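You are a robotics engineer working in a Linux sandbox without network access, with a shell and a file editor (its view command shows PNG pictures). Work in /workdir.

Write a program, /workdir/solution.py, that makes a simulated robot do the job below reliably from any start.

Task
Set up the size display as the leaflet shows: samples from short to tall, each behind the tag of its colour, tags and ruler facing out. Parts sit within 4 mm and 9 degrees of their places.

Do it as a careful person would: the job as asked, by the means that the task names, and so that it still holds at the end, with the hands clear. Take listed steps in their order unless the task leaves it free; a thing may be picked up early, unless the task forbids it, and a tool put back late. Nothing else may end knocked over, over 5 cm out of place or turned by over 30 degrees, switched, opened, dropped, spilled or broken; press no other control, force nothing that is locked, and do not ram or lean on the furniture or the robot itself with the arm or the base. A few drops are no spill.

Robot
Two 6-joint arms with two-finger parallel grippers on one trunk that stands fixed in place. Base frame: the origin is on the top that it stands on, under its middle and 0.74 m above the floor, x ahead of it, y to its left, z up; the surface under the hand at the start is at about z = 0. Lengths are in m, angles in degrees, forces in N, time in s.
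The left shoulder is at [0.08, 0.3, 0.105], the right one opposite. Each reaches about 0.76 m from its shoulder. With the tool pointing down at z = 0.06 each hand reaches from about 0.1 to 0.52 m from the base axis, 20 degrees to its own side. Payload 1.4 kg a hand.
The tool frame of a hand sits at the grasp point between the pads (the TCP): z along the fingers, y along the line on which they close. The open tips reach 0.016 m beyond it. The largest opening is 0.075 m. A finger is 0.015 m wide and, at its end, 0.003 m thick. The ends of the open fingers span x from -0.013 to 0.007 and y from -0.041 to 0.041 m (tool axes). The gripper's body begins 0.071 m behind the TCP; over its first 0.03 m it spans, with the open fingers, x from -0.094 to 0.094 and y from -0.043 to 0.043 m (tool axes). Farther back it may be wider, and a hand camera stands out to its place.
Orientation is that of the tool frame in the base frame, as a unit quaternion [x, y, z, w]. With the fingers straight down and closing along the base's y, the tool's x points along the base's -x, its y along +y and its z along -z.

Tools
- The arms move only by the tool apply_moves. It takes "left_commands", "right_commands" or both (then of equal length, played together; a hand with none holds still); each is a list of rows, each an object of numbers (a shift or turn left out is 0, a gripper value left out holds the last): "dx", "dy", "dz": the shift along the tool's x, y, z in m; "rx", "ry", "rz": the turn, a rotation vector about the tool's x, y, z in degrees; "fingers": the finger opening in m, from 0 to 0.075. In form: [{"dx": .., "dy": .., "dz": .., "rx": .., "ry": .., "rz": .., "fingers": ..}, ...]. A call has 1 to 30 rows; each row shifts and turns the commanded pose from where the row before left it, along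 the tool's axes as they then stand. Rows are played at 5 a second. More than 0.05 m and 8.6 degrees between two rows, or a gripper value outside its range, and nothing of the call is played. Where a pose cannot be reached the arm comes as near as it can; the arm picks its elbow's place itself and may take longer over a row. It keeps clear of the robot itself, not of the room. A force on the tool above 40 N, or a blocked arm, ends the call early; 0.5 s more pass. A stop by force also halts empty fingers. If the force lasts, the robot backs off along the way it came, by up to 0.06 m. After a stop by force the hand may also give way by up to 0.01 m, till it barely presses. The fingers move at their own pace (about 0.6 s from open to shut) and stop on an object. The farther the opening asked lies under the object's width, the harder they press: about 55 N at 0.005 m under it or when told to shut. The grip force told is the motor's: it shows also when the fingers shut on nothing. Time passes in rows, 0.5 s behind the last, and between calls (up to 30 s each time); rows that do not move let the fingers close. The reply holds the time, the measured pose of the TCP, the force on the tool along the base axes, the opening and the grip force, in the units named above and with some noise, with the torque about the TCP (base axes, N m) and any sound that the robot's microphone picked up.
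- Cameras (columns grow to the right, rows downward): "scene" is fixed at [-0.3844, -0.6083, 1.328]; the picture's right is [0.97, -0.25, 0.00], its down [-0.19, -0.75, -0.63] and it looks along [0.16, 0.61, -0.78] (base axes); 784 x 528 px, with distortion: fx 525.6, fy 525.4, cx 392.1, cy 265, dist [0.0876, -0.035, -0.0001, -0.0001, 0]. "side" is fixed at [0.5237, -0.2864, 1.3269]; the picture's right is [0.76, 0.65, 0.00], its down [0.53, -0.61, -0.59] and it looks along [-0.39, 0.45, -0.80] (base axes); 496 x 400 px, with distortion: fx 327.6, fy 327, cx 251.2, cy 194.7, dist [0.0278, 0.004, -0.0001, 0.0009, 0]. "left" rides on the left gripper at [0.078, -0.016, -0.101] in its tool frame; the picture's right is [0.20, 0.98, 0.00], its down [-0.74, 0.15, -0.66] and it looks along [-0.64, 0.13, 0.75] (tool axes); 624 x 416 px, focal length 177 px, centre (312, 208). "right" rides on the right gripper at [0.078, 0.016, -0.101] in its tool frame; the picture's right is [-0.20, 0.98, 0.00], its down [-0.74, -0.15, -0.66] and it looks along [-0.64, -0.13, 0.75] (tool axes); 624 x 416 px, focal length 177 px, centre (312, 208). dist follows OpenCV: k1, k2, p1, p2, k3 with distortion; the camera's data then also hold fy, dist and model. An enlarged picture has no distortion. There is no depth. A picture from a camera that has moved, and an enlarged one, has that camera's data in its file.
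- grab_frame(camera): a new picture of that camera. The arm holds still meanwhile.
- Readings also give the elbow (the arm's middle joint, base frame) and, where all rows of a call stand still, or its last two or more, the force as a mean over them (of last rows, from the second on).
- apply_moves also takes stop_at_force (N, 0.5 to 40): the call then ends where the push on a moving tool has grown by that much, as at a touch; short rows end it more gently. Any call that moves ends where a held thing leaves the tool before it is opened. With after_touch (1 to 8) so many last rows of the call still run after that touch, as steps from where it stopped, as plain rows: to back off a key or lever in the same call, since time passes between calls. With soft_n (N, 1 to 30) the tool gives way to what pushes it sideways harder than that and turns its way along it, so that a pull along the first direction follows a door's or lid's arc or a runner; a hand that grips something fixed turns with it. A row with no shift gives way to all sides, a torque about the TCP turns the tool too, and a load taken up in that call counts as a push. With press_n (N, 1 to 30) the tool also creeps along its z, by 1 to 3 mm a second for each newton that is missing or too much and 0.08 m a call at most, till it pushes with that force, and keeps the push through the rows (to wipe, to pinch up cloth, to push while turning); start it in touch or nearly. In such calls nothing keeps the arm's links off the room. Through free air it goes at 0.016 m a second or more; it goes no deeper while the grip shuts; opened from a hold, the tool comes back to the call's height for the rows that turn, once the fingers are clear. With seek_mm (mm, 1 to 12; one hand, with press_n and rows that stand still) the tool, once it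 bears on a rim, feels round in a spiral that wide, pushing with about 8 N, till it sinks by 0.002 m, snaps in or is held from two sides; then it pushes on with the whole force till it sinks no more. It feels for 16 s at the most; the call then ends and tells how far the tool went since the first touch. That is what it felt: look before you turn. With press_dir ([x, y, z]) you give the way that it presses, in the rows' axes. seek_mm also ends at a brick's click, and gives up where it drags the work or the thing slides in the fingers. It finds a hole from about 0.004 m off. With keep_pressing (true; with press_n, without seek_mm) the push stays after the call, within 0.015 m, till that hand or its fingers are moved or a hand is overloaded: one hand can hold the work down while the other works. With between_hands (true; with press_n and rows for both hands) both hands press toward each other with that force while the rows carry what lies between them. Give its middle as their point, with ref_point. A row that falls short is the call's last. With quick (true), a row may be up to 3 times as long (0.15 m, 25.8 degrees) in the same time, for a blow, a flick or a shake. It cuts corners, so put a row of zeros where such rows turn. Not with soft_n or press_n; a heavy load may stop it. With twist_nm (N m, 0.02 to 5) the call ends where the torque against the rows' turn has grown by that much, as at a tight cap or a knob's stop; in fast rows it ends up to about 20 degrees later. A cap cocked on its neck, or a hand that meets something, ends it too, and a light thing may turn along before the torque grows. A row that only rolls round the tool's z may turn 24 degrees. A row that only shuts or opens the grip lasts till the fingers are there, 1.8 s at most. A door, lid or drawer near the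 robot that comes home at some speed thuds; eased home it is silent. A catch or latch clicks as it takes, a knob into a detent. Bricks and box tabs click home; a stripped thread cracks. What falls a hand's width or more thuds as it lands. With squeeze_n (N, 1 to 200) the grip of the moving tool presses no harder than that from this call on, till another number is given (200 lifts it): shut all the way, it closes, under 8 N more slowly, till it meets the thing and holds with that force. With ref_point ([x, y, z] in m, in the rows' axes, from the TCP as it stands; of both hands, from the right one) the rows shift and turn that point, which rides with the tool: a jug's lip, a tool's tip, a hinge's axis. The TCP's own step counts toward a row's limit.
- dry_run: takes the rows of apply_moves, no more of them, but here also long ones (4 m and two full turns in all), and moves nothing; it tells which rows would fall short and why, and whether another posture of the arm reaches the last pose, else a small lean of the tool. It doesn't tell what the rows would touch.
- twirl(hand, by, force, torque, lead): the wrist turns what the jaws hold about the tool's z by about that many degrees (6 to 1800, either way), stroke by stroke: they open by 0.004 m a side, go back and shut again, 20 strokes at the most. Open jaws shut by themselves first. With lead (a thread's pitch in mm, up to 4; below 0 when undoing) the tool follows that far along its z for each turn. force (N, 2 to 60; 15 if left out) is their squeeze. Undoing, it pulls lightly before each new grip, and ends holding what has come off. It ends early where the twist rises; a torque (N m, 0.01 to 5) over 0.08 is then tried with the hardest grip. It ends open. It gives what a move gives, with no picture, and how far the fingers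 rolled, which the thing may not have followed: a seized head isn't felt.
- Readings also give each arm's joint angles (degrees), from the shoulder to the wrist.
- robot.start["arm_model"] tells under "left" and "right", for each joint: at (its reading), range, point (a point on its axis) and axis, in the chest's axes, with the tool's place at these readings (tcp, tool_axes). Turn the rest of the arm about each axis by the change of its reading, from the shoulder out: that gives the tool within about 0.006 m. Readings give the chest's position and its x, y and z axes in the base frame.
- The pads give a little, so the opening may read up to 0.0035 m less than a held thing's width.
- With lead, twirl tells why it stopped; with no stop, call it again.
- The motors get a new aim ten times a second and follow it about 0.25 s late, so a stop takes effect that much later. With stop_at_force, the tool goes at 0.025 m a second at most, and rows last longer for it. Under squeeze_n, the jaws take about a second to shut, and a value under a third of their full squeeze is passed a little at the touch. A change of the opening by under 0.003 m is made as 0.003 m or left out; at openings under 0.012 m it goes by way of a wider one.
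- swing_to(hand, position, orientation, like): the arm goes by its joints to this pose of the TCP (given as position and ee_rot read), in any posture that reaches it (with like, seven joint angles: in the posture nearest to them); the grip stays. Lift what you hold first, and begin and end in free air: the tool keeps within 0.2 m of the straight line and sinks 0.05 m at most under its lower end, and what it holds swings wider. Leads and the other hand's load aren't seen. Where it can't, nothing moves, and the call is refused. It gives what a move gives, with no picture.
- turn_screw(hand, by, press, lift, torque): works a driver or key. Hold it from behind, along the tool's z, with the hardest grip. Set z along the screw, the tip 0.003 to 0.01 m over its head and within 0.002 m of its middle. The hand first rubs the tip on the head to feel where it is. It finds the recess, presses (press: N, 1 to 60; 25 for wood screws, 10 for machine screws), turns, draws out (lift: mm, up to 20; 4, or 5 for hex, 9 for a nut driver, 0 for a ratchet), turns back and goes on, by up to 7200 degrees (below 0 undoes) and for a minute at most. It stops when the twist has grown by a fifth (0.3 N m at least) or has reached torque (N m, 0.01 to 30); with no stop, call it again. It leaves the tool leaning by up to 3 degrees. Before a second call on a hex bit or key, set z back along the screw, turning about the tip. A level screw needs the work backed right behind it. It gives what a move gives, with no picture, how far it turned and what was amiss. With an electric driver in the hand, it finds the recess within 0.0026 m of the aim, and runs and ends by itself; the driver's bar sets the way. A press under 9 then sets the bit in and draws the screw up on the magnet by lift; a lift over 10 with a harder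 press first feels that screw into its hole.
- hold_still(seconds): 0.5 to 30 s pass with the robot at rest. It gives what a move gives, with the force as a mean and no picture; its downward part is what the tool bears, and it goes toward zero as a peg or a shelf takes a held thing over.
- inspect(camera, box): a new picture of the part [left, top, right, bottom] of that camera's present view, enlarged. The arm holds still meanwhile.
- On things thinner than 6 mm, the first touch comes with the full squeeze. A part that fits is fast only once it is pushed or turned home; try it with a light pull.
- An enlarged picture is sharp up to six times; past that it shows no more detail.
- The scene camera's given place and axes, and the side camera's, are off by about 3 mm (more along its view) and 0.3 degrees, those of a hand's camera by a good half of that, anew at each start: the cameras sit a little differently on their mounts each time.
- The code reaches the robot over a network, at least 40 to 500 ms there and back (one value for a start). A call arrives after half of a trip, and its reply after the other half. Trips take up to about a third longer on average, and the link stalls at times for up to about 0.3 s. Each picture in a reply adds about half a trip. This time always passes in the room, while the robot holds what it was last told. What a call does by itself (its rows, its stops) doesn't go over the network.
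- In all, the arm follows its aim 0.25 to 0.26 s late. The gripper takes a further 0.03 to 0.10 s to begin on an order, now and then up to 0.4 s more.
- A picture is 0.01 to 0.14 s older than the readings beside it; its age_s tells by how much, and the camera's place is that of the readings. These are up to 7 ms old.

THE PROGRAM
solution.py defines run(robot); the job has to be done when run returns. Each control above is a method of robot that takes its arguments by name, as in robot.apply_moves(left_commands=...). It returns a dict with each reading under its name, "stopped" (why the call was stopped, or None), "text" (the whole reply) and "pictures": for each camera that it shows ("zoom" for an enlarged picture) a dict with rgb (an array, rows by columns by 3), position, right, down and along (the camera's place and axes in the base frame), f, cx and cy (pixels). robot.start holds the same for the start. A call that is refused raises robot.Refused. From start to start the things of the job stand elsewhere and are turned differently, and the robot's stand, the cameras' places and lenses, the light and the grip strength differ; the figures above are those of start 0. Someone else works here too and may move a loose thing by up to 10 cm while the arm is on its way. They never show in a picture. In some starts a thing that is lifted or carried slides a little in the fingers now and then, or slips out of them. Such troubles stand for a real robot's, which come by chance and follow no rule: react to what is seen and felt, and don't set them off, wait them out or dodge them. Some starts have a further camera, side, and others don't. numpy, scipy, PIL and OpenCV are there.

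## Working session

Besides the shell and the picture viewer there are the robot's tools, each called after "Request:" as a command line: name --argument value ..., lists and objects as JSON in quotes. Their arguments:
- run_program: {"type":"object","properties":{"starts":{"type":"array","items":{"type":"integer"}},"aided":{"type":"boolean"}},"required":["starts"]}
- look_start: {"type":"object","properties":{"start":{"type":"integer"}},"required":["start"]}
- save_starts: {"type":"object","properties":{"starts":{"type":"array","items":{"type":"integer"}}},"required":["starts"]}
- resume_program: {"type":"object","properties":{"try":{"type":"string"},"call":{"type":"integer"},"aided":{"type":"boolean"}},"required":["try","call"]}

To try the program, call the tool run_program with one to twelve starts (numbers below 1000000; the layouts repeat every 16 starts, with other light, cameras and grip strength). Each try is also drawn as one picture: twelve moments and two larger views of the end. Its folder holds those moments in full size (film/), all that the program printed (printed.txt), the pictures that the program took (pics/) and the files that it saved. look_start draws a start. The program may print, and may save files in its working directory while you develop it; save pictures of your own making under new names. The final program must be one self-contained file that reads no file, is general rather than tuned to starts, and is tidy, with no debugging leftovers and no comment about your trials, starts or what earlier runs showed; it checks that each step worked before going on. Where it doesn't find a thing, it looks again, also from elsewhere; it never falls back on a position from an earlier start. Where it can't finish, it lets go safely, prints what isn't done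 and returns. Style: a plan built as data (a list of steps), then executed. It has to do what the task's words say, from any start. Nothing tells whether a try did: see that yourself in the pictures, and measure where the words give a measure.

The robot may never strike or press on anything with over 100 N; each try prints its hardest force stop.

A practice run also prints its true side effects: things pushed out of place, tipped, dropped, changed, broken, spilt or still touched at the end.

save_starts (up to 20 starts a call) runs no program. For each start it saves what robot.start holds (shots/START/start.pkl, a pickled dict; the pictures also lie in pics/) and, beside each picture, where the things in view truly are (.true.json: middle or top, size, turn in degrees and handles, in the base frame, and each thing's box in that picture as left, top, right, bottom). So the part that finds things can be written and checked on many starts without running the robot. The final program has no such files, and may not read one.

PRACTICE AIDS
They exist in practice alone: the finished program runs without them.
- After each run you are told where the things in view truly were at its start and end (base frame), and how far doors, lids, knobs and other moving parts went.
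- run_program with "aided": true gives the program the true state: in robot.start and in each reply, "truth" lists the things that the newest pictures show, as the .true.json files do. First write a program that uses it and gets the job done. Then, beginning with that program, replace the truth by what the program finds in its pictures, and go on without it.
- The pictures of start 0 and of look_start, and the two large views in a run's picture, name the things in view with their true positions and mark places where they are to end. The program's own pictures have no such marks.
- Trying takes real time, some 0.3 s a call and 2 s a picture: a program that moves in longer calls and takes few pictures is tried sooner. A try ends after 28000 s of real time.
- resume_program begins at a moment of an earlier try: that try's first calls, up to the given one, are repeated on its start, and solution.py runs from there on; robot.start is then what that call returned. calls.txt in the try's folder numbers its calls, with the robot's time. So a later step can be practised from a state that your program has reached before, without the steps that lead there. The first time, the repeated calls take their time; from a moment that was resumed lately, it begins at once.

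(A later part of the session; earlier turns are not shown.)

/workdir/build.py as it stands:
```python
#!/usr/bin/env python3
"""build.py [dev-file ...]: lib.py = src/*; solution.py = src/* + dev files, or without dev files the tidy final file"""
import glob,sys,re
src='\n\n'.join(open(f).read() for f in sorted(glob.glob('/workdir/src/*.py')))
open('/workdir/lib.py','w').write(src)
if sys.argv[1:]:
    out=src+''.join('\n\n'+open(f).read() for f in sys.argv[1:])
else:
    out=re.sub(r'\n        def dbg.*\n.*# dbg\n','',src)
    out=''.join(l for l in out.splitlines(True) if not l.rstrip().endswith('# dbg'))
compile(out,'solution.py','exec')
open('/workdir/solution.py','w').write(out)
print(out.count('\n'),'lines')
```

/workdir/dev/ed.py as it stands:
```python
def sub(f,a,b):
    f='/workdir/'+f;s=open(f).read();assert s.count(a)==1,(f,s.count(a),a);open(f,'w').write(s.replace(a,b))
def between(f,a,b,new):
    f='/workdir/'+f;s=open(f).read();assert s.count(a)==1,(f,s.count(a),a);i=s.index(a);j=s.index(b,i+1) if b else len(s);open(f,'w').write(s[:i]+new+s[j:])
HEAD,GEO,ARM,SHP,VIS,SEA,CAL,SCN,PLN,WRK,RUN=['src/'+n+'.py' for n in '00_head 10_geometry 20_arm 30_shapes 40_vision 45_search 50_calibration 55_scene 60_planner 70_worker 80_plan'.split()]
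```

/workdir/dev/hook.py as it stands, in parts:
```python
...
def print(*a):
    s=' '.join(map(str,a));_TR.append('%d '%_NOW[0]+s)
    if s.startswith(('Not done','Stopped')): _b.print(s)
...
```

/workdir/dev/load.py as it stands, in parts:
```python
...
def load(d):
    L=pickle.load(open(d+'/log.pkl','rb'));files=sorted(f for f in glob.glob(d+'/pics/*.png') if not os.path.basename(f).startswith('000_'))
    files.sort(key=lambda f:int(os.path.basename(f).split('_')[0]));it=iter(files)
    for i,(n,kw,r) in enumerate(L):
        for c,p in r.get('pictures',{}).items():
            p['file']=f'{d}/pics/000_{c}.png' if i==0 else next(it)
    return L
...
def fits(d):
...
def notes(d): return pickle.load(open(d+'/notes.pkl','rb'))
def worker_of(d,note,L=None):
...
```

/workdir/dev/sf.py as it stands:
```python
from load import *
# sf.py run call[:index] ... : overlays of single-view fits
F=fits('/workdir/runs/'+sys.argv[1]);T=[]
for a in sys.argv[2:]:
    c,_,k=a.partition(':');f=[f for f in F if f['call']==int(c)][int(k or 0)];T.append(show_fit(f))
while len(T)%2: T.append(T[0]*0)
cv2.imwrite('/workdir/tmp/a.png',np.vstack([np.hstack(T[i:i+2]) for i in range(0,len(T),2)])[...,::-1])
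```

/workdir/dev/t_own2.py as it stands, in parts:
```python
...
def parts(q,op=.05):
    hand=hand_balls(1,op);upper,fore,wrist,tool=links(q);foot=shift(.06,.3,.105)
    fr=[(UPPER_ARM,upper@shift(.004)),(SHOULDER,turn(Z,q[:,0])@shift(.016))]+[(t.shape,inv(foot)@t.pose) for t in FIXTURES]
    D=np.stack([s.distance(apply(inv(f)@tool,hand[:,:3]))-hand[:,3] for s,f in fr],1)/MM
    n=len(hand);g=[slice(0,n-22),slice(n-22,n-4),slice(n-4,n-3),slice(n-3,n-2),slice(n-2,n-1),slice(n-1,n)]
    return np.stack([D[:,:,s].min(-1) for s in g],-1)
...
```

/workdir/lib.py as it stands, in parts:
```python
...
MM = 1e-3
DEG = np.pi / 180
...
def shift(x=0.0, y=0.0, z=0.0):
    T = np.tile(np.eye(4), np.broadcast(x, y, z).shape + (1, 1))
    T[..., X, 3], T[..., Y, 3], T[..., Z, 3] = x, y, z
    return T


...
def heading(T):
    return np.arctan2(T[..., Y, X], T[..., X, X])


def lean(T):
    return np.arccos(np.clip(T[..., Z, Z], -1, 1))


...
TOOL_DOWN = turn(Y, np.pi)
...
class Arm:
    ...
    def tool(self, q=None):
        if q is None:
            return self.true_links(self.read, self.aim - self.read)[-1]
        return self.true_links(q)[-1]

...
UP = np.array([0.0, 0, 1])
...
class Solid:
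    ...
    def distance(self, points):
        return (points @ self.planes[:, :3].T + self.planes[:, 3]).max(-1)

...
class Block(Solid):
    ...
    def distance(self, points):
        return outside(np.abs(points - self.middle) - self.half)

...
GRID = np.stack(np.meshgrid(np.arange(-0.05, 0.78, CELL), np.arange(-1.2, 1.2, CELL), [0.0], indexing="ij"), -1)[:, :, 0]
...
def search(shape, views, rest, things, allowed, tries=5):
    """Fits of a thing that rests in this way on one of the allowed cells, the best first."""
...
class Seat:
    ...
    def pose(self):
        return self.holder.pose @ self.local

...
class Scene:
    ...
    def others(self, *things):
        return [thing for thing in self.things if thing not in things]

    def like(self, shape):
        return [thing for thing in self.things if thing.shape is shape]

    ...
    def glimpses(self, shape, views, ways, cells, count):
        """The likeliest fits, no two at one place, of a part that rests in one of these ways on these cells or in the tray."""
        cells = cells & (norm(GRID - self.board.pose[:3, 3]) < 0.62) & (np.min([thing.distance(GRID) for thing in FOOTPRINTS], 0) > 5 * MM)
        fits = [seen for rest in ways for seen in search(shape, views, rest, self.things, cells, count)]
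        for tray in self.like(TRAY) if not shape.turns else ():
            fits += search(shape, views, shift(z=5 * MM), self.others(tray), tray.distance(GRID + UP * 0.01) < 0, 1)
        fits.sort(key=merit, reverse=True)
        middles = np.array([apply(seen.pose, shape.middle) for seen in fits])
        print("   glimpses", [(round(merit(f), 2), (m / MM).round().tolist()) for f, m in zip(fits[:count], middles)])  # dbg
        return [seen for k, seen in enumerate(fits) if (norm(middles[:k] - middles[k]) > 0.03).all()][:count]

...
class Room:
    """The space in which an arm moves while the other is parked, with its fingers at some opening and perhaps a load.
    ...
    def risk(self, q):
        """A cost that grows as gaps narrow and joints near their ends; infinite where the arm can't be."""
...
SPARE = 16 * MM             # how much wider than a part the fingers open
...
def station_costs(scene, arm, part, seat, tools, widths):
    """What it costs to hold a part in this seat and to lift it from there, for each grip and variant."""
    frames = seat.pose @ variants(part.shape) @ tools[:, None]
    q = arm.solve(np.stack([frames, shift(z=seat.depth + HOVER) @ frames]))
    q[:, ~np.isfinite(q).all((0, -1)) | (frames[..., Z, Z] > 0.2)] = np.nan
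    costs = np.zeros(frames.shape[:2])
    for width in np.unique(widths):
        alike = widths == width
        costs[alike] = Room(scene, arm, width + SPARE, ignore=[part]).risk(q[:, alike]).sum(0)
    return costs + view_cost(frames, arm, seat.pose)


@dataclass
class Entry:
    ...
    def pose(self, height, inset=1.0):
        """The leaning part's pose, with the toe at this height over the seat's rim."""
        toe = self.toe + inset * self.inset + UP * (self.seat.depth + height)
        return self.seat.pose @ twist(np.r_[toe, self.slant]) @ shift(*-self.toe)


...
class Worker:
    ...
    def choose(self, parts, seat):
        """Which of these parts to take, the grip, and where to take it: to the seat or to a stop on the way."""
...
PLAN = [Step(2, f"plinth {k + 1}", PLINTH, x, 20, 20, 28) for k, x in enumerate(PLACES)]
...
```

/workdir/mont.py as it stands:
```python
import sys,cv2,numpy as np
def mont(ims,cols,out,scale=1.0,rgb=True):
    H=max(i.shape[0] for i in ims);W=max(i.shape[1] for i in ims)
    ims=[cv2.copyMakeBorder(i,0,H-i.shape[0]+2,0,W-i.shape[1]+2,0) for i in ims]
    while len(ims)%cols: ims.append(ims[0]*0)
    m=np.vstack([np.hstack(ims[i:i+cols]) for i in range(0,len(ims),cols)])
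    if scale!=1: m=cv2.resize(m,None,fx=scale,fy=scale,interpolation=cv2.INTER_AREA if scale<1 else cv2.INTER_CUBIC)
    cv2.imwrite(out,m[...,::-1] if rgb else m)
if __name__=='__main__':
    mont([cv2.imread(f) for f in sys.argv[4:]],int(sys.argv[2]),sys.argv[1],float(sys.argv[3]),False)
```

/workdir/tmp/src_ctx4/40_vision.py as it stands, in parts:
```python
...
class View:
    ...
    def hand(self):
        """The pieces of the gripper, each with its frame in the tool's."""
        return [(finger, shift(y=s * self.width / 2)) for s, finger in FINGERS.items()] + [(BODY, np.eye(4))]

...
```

```bash
cd /workdir/runs; sed -n "/STEP match case's/,\$p" 026_start147/trace.txt | grep -v "^[0-9]*      " | cut -c1-130 | head -16; echo ...; sed -n "/STEP monocular's/,\$p" 026_start147/trace.txt | cut -c1-170 | head -42
```

```text
803 STEP match case's tag
803   take match case's tag [166.1  95.2  13. ] left 2.32 24 4 True
809    see tag rack 0.97 62 [ 0.6  0.3 -0.6 -0.  -0.1  0.2] 0
810    see tag rack 1.0 60 [ 0.3  0.1 -0.4 -0.1  0.  -0. ] 0
814    land [ 0.6 -0.7  0.8  0.1  0.   0.5]
815    width 2.9 4.0
818    held 1.0 25 [-0.1 -0.7  0.1  0.1 -0.  -0.1] True 1.0
818   entry 0.23 [18.  0.  0.] [ 0. 13.  0.] in tool [ 0.9 -0.  -0.4]
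824    see display board 0.89 174 [ 0.1 -1.1 -0.8 -0.1 -0.1 -0.4] 0
825    held 1.0 25 [-0.2 -0.7  0.3  0.   0.  -0.1] True 1.0
825    see display board 0.75 104 [-0.7 -0.3  1.  -0.1 -0.   0.1] 0
827    held 0.96 24 [-0.2 -0.7  0.3  0.  -0.1 -0.2] True 0.96
827    see display board 0.76 107 [-0.1  0.4 -0.3  0.1 -0.  -0.1] 0
836   TROUBLE the left hand did not get to its place
838   entry 0.23 [18.  0.  0.] [ 0. 13.  0.] in tool [ 0.9 -0.  -0.4]
842    see display board 0.88 168 [ 1.4  0.3 -0.6  0.  -0.  -0. ] 0
...
1203 STEP monocular's tag
1203   take monocular's tag [154.6 254.3  11.1] left 4.91 8 4 True
1207    see tag rack 0.74 63 [-3.8 -1.1  1.5 -0.   0.1  0.5] 1
1208    see tag rack 0.6 43 [ 2.9  0.1  0.1 -0.1  0.   0.1] 2
1213    land [0.  0.4 0.1 0.  0.3 0.2]
1214    width 0.0 4.0
1217   TROUBLE the monocular's tag is not where it was
1235    glimpses [(0.33, [316.0, 234.0, 30.0]), (0.08, [296.0, 269.0, 48.0])]
1247   identify monocular's tag [0.18, 0.17, 0.14, 0.05, 0.33, 0.12, 0.07, 0.05, 0.17, 0.32, 0.39, 0.21, 0.22, 0.18, 0.27, 0.24, 0.13, 0.22, 0.15, 0.31, 0.11, 0.14] [299.
1252   identify monocular's tag [0.18, 0.31, 0.12, 0.12, 0.17, 0.09, 0.13, 0.1, 0.29, 0.1, 0.19, 0.32, 0.22, 0.24, 0.12, 0.11, 0.13, 0.32, 0.21, 0.13, 0.25, 0.33] [333.8 
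1265   identify monocular's tag [0.1, 0.12, 0.11, 0.09, 0.15, 0.11, 0.16, 0.11, 0.18, 0.15, 0.08, 0.16, 0.29, 0.12, 0.14, 0.08, 0.23, 0.19, 0.16, 0.18, 0.08, 0.25] [290.2
1269   identify monocular's tag [0.09, 0.1, 0.09, 0.08, 0.06, 0.06, 0.13, 0.11, 0.11, 0.11, 0.09, 0.12, 0.08, 0.16, 0.18, 0.0, 0.2, 0.0, 0.21, 0.19, 0.17, 0.2] [283.6 261
1286   identify monocular's tag [0.1, 0.04, 0.2, 0.02, 0.02, 0.07, 0.05, 0.05, 0.04, 0.08, 0.05, 0.14, 0.06, 0.04, 0.04, 0.03, 0.04, 0.03, 0.03, 0.05, 0.05, 0.03] [153.7 
1292   identify monocular's tag [0.08, 0.05, 0.04, 0.03, 0.01, 0.03, 0.06, 0.02, 0.03, 0.06, 0.03, 0.1, 0.16, 0.08, 0.07, 0.04, 0.14, 0.14, 0.09, 0.15, 0.11, 0.05] [153.5
1303    glimpses [(0.26, [318.0, 237.0, 31.0]), (0.08, [298.0, 275.0, 48.0])]
1462    glimpses [(0.44, [383.0, 292.0, 49.0]), (0.42, [321.0, 277.0, 31.0]), (0.34, [399.0, 293.0, 29.0]), (0.31, [304.0, 181.0, 48.0]), (0.29, [319.0, 334.0, 49.0])]
1477   identify monocular's tag [0.29, 0.3, 0.21, 0.32, 0.32, 0.32, 0.3, 0.32, 0.24, 0.26, 0.12, 0.66, 0.24, 0.81, 0.49, 0.33, 0.31, 0.23, 0.27, 0.34, 0.5, 0.32] [382.9 2
1477 STEP penlight's tag
1477   take penlight's tag [157.5 202.3  12.8] left 3.26 8 4 True
1481    see tag rack 1.0 84 [-1.1 -0.2  0.1 -0.   0.1 -0.1] 0
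1482    see tag rack 0.74 54 [ 0.2  0.1 -0.5 -0.1  0.   0.1] 0
1486    land [ 0.5 -0.1  0.3 -0.1  0.1  0. ]
1487    width 3.2 4.0
1490    held 1.0 20 [-0.4 -0.7  0.3  0.   0.2 -0.2] True 1.0
1490   entry 0.45 [18.  0.  0.] [ 0. 13.  0.] in tool [ 1.  -0.   0.1]
1496    see display board 0.9 147 [-0.9  0.6  0.8 -0.1  0.1  0. ] 0
1497    held 1.0 20 [-0.5 -0.8  0.   0.1  0.4 -0.2] True 1.0
1497    see display board 0.61 70 [ 0.3 -0.2 -0.2 -0.1  0.2  0.1] 0
1500    held 1.0 20 [-0.5 -0.8  0.1  0.1  0.4 -0.2] True 1.0
1500    see display board 0.63 77 [-0.2  0.2  1.2 -0.   0.2  0. ] 0
1504      over [-3.8  0.7  1.6] [ 0.1 12.9  0.2] [ 0.2  0.6  0.3 -0.4 -0.4 -0.4]
1505      dip  [-4.   0.2 -4. ] [ 0.2 13.3  0. ] [ 0.2  1.   0.  -0.2 -0.2 -0.1]
1506      wall [-1.   0.5 -7.4] [ 0.4 12.9 -0. ] [ 0.1  0.6  0.  -0.5  1.  -0. ]
1507      push [-1.   0.5 -7.8] [ 0.5 12.8  0.1] [ 0.3  0.6 -0.2 -1.2  1.6 -0.2]
1509      up   [  1.   -0.9 -12.4] [-0.1 -0.1  0.1] [-0.  -0.6  0.5 -1.9  2.1  0.4]
1510      home [ -0.   -0.8 -12.4] [-0.3  0.2 -0. ] [-0.2  0.1  1.   0.1  0.6 -0.3]
1515    see display board 0.72 126 [ 0.2 -0.2 -0.4  0.   0.2 -0. ] 0
1515    see penlight's tag 0.62 21 [-0.   0.6 -1.2  0.6  0.4  0.4] 0
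1515 STEP match case's tag
1515 STEP monocular's tag
1515 STEP review
1531 STEP match case's tag
```

```bash
cd /workdir/runs; grep "take pill capsule's" 026_start147/trace.txt; sed -n "/STEP monocular$/,/STEP pen/p" 026_start157/trace.txt | cut -c1-130 | head -36; cd ../dev; export OMP_NUM_THREADS=1; python3 - <<'EOF'
from load import *
F=fits('/workdir/runs/026_start157');print([(f['call'],f['shape'] if isinstance(f['shape'],str) else 'G',round(f['support'],2)) for f in F if 555<f['call']<590])
EOF
```

```text
762   take pill capsule's tag [152.8 304.9  11.7] left 12.04 32 4 True
552 STEP monocular
552   take monocular [269.   88.6   5. ] left 0.88 8 26 True
560    see monocular 0.64 58 [-0.  -0.8 -0.2  0.4  0.   0. ] 0
564    land [ 0.6 -1.1  0.6  0.1 -0.1 -0.1]
565    width 25.0 26.0
568    held 0.54 31 [ 0.8 -0.6  0.6 -0.1  0.8  0. ] True 0.54
568   entry 0.09 [-7.8  7.8  0. ] [-12.7 -12.7   0. ] in tool [-0.  1. -0.]
572    see display board 0.98 167 [ 0.4  0.4  0.6 -0.1 -0.3  0.2] 0
573    held 0.72 43 [-0.3 -1.1  0.7 -0.4  1.9  0.1] False 0.61
573    see display board 0.94 136 [ 0.1 -0.  -0.3 -0.2 -0.3 -0. ] 0
576    held 0.67 41 [-0.1  0.   0.2 -0.1  0.1  0. ] True 0.67
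576    see display board 0.94 132 [ 0.4 -0.2 -0.5 -0.1 -0.1 -0. ] 0
581      over [ 2.1 -2.9  0.9] [-12.6 -12.3   0.1] [-0.   0.3 -0.8  0.3 -0.   0.2]
582      dip  [ 3.1 -4.3  0.1] [-12.6 -12.6   0.1] [ 0.1  1.1 -0.7 -0.4 -0.3  0.1]
583      dip  [ 3.3 -4.6 -0.1] [-12.2 -12.4   0.2] [ 0.1  1.4 -0.1 -1.1 -0.3  0. ]
588      over [ 2.5 -2.5  1.7] [-12.9 -12.8   0.1] [ 0.1  0.5 -0.7 -0.2  0.3 -0.3]
589      dip  [ 3.3 -2.6 -0.2] [-12.4 -13.    0.1] [ 0.2  1.  -0.4 -0.8 -0.  -0.4]
590      dip  [ 3.3 -2.7 -0.6] [-12.4 -12.9   0.1] [ 0.1  1.8 -0.5 -0.9  0.1 -0.4]
595      over [ 3.7 -3.9  1.5] [-12.7 -12.6  -0.3] [-0.1 -0.9 -0.3  0.4  0.5 -0.1]
596      dip  [ 4.3 -4.2  0.4] [-12.6 -12.7  -0.2] [-0.   1.1 -0.3 -0.6  0.3 -0.2]
597      dip  [ 4.3 -4.3 -0. ] [-12.3 -12.5  -0.2] [-0.1  1.6  0.2 -1.2  0.4 -0.2]
597   TROUBLE the monocular missed its seat
599   entry 0.09 [-7.8  7.8  0. ] [-12.7 -12.7   0. ] in tool [-0.  1. -0.]
602    see display board 0.97 161 [ 0.3  0.1  0.4  0.   0.  -0.1] 0
603    held 0.6 37 [-0.2 -0.4  1.  -0.1 -0.1  0. ] True 0.6
603    see display board 0.9 123 [-0.2  0.   0.1  0.   0.1  0. ] 0
605    held 0.67 41 [ 0.4 -0.2 -0.1  0.2  0.5 -0.1] True 0.67
605    see display board 0.93 118 [-0.2 -0.   0.  -0.1 -0.   0. ] 0
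609      over [ 3.  -2.2  1.2] [-12.8 -12.7  -0.2] [ 0.1  0.9 -1.2  1.  -0.3 -0. ]
610      dip  [ 6.1 -6.5  1.2] [-12.6 -12.9  -0.2] [ 0.1  0.7  0.  -0.8 -0.4  0. ]
611      dip  [ 6.  -6.5  0.9] [-12.5 -12.9  -0.1] [ 0.1  1.7  0.1 -1.1 -0.5 -0.1]
616      over [ 2.5 -2.6  1.4] [-12.7 -12.7   0. ] [ 0.   0.4 -0.5 -0.8  0.4 -0.3]
617      dip  [ 4.8 -2.1 -0. ] [-12.  -12.8   0.1] [-0.1  0.8  0.1 -1.4  0.1 -0.2]
618      dip  [ 4.6 -2.1 -0.4] [-11.9 -12.7   0.1] [-0.   1.5  0.1 -1.6  0.1 -0.2]
624      over [ 4.4 -3.7  0.6] [-12.6 -12.7  -0.3] [ 0.1 -0.5 -0.6 -0.7 -0.3 -0. ]
625      dip  [ 5.4 -4.2  0.5] [-12.6 -12.8  -0.2] [ 0.   1.1 -0.6 -0.8 -0.3 -0.1]
[(560, 'G', 0.64), (568, 'monocular', 0.54), (568, 'monocular', 0.54), (568, 'monocular', 0.74), (568, 'monocular', 0.74), (568, 'monocular', 0.38), (568, 'monocular', 0.51), (568, 'monocular', 0.78), (568, 'monocular', 0.55), (568, 'monocular', 0.34), (568, 'monocular', 0.49), (568, 'monocular', 0.18), (568, 'monocular', 0.24), (572, 'G', 0.98), (572, 'G', 0.98), (572, 'G', 0.98), (573, 'monocular', 0.61), (573, 'monocular', 0.72), (573, 'G', 0.94), (573, 'G', 0.56), (573, 'G', 0.76), (576, 'monocular', 0.67), (576, 'monocular', 0.67), (576, 'G', 0.94), (576, 'G', 0.51), (576, 'G', 0.58)]
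```

```bash
cd /workdir/dev; export OMP_NUM_THREADS=1; grep -E "glimpses|tray" ../runs/026_start157/trace.txt | tail -7 | cut -c1-170;  python3 sf.py 026_start157 560 568:0 568:6 576:0; python3 - <<'EOF'
from load import *
for r in('026_start157','025_start141'):
    N=notes('/workdir/runs/'+r)[0];print([(n,(P[:3,3]/MM).round().tolist(),round(heading(P)/DEG)) for n,P,b in N['things'] if n in('tray','monocular','penlight')])
EOF
```

```text
240   tray 0.75
240    glimpses [(0.75, [263.0, -64.0, 27.0])]
240    glimpses [(0.85, [302.0, 297.0, 34.0])]
240    glimpses [(0.84, [180.0, 178.0, 42.0]), (0.39, [237.0, -147.0, 41.0]), (0.31, [239.0, -198.0, 41.0]), (0.24, [289.0, -162.0, 41.0]), (0.12, [198.0, 831.0, 42.0])]
240    glimpses [(0.77, [269.0, 89.0, 54.0]), (0.73, [269.0, 89.0, 50.0]), (0.14, [520.0, 152.0, 50.0]), (0.11, [331.0, 259.0, 50.0]), (0.09, [324.0, 211.0, 49.0])]
240    glimpses [(0.77, [345.0, 58.0, 66.0]), (0.32, [493.0, -250.0, 61.0]), (0.27, [491.0, -162.0, 61.0]), (0.27, [469.0, -131.0, 61.0]), (0.19, [313.0, 872.0, 61.0])]
240    glimpses [(0.88, [197.0, 508.0, 14.0]), (0.84, [172.0, 395.0, 14.0]), (0.83, [372.0, 544.0, 14.0]), (0.81, [385.0, 461.0, 14.0]), (0.79, [317.0, 631.0, 14.0]), (0.
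[('tray', [345.0, 28.0, -0.0], 1), ('monocular', [269.0, 89.0, 5.0], 0), ('penlight', [345.0, 58.0, 5.0], 0)]
[('tray', [345.0, 27.0, 0.0], 1), ('monocular', [268.0, 89.0, 0.0], 0), ('penlight', [344.0, 58.0, 5.0], 0)]
```

View /workdir/tmp/a.png

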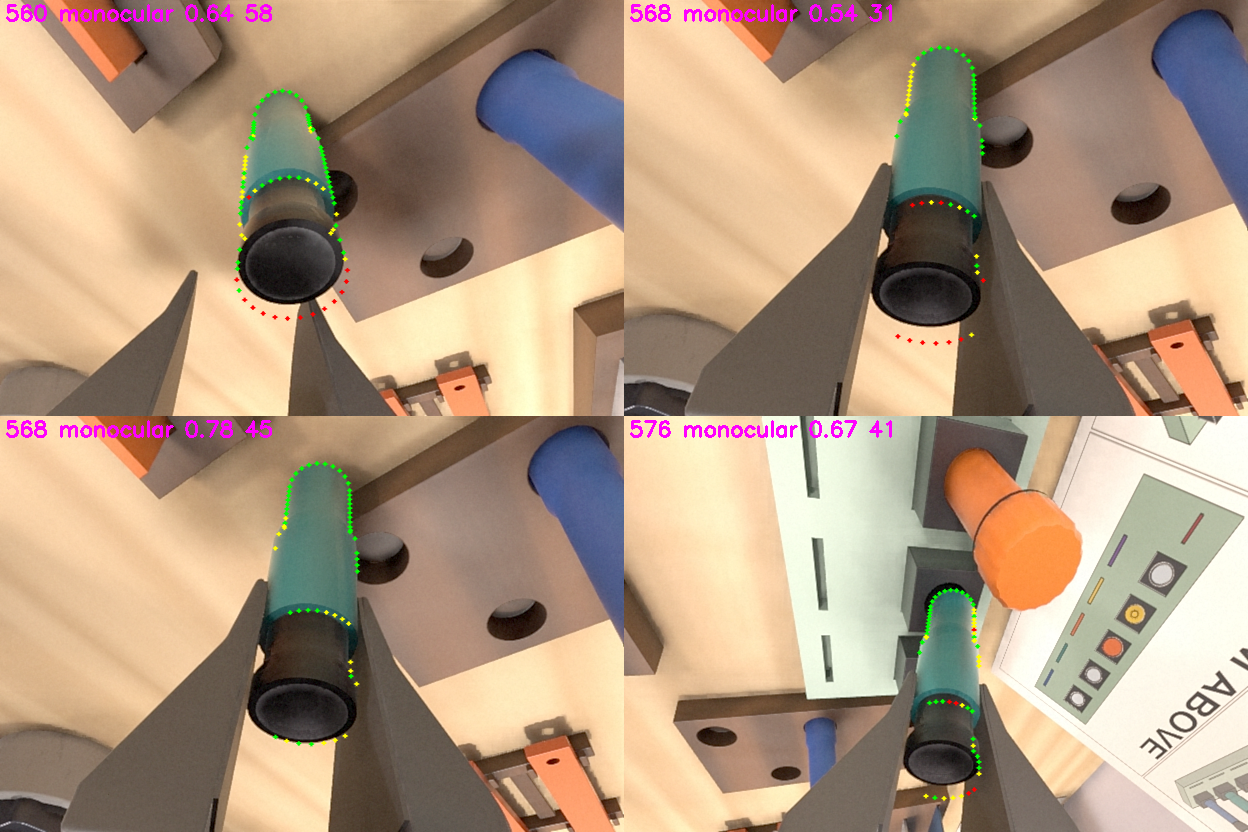

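```bash
cd /workdir/dev; export OMP_NUM_THREADS=1; cat > e3.py <<'EOF'
from ed import *
sub(SCN,'''            fits += search(shape, views, shift(z=5 * MM), self.others(tray), tray.distance(GRID + UP * 0.01) < 0, 1)
''','''            inside = search(shape, views, shift(z=5 * MM), self.others(tray), tray.distance(GRID + UP * 0.01) < -8 * MM, 1)
            fits += [seen for seen in inside if tray.distance(seen.pose[:3, 3] + UP * 5 * MM) < -8 * MM]
''')
sub(PLN,'''        costs[alike] = Room(scene, arm, width + SPARE, ignore=[part]).risk(q[:, alike]).sum(0)
''','''        costs[alike] = Room(scene, arm, width + SPARE, ignore=[part]).risk(q[:, alike]).sum(0)
        if width < 2 * SPARE / 3:     # the open fingers might straddle a thin neighbour, and take it along
            costs[alike] += Room(scene, arm, 0.0, ignore=[part]).risk(q[0, alike]) / 2
''')
sub(PLN,'width < 2 * SPARE / 3:     #','width < SPARE:     #')
EOF
PYTHONPATH=. python3 e3.py; cd ..; python3 build.py dev/hook.py; cd dev; cat > t_plan2.py <<'EOF'
from load import *
import lib,time
lib.print=lambda *a:None
# plan the tag and ruler steps from the first note of these runs
for r in sys.argv[1:]:
    d='/workdir/runs/'+r;N=notes(d)[0];w=worker_of(d,N,[(0,0,pickle.load(open(d+'/log.pkl','rb'))[0][2])]);S=w.scene;out=[];placed=[]
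    for st in PLAN:
        seat=st.seat(S.board);parts=[p for p in S.like(st.shape) if p not in placed]
        if not parts: out.append('none');continue
        if st.stage>=4:
            m=w.choose(parts,seat)
            out.append('FAIL' if not m else '%s%.1f/%d/%d%s'%(m[1].arm.hand[0],m[1].cost,lean(m[1].tool@TOOL_DOWN)/DEG,m[1].width/MM,'' if m[2] is seat else '*'))
        parts[0].pose=seat.pose;placed.append(parts[0])
    print(r,int(r.split('start')[1])%16,out,flush=True)
EOF
(python3 t_plan2.py 023_start112 023_start113 026_start146 026_start147 025_start132 026_start149 025_start134 023_start119 > ../tmp/p1.txt &  python3 t_plan2.py 025_start136 023_start121 023_start122 025_start139 025_start140 026_start157 026_start142 026_start143 023_start115 > ../tmp/p2.txt; wait); cat ../tmp/p1.txt ../tmp/p2.txt
```

```text
2226 lines
023_start112 0 ['l2.0/7/28', 'l2.2/7/4', 'l2.2/24/4', 'l2.6/32/4', 'l3.5/24/4', 'r3.4/32/4']
023_start113 1 ['l1.9/24/3', 'l2.2/7/4', 'l2.1/24/4', 'l2.6/32/4', 'l3.5/24/4', 'r3.4/32/4']
026_start146 2 ['l1.5/15/3', 'l4.3/0/4', 'l2.5/7/4', 'l3.1/15/4', 'l3.7/24/4', 'l2.6/15/4']
026_start147 3 ['l3.4/32/28*', 'l2.5/7/4', 'l11.6/31/4*', 'l2.6/24/4', 'l5.7/7/4', 'l3.5/7/4']
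025_start132 4 ['l1.4/15/3', 'l2.2/7/4', 'l2.4/7/4', 'l2.6/32/4', 'l3.6/24/4', 'l2.9/15/4']
026_start149 5 ['l1.1/15/3', 'l2.2/7/4', 'l2.1/24/4', 'l2.5/32/4', 'r3.3/15/4', 'r3.4/32/4']
025_start134 6 ['l2.0/32/3', 'l2.8/0/4', 'l2.5/7/4', 'l2.9/15/4', 'l3.4/15/4', 'l2.9/15/4']
023_start119 7 ['l1.9/15/28', 'l2.2/7/4', 'l2.3/15/4', 'l2.5/32/4', 'l3.5/24/4', 'l3.7/7/4']
025_start136 8 ['l5.3/40/3', 'l3.2/7/4', 'l3.5/7/4', 'l2.9/32/4', 'l5.3/7/4', 'l5.5/24/4']
023_start121 9 ['l1.7/40/3', 'l2.6/7/4', 'l2.5/7/4', 'l2.8/24/4', 'l3.5/15/4', 'l3.1/7/4']
023_start122 10 ['l1.3/40/3', 'l2.5/7/4', 'l2.4/7/4', 'l3.0/0/4', 'l3.3/15/4', 'l2.5/15/4']
025_start139 11 ['l1.2/32/3', 'l2.2/7/4', 'l2.1/24/4', 'l2.5/32/4', 'r3.3/15/4', 'r3.4/32/4']
025_start140 12 ['l1.2/32/3', 'l2.2/7/4', 'l2.1/24/4', 'r2.5/7/4', 'r3.3/15/4', 'r3.4/32/4']
026_start157 13 ['l1.3/15/3', 'l2.2/7/4', 'l2.4/7/4', 'l2.5/32/4', 'l3.6/24/4', 'l2.8/15/4']
026_start142 14 ['l1.3/15/3', 'l2.2/7/4', 'l2.4/7/4', 'l2.5/32/4', 'l3.5/24/4', 'l2.8/15/4']
026_start143 15 ['l1.9/32/28', 'l2.3/7/4', 'l2.5/7/4', 'l2.6/32/4', 'l3.9/7/4', 'l3.7/7/4']
023_start115 3 ['l3.4/32/28*', 'l2.5/7/4', 'l11.9/31/4*', 'l2.6/32/4', 'l5.7/7/4', 'l3.4/7/4']
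```

```bash
cd /workdir; ls; wc -l src/*.py; ls dev | head -100; ls runs | tail -12
```

```text
build.py
dev
exp
lib.py
mont.py
pics
runs
shots
solution.py
src
start0
tmp
    41 src/00_head.py
    70 src/10_geometry.py
   235 src/20_arm.py
   238 src/30_shapes.py
   195 src/40_vision.py
   183 src/45_search.py
    85 src/50_calibration.py
   229 src/55_scene.py
   380 src/60_planner.py
   435 src/70_worker.py
    60 src/80_plan.py
  2151 total
drop.py
dry.py
dry2.py
e1.py
e2.py
e3.py
ed.py
exp1.py
exp2.py
exp3.py
exp4.py
hook.py
load.py
mk_held.py
mon.sh
selfcol.py
sf.py
sf2.py
survey.py
t_115.py
t_130.py
t_150.py
t_150b.py
t_88.py
t_88b.py
t_all.py
t_b.py
t_cal.py
t_cb.py
t_cb2.py
t_cb3.py
t_cb4.py
t_ch.py
t_col.py
t_conf.py
t_dim.py
t_dim2.py
t_dist.py
t_drop_plan.py
t_drops.py
t_drops2.py
t_expo.py
t_faces.py
t_faces2.py
t_fake.py
t_g.py
t_held.py
t_held2.py
t_heldb.py
t_heldb2.py
t_heldv.py
t_hi.py
t_hi2.py
t_home.py
t_img.py
t_inh.py
t_k.py
t_lag.py
t_lead.py
t_lead2.py
t_lead3.py
t_leaf.py
t_leaf2.py
t_marks.py
t_moved.py
t_ms.py
t_ms2.py
t_ms3.py
t_one.py
t_ortho.py
t_own.py
t_own2.py
t_pc.py
t_pick.py
t_pill.py
t_plan.py
t_plan2.py
t_print.py
t_prof.py
t_rack.py
t_rack2.py
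t_re.py
t_re2.py
t_re3.py
t_scene.py
t_see.py
t_short.py
t_slip.py
t_still.py
t_stop.py
t_sv.py
t_thin.py
t_tr.py
t_tv.py
t_v.py
t_van.py
t_watch.py
t_why.py
t_why2.py
t_why3.py
025_start134
025_start136
025_start139
025_start140
025_start141
026_start142
026_start143
026_start146
026_start147
026_start149
026_start150
026_start157
```

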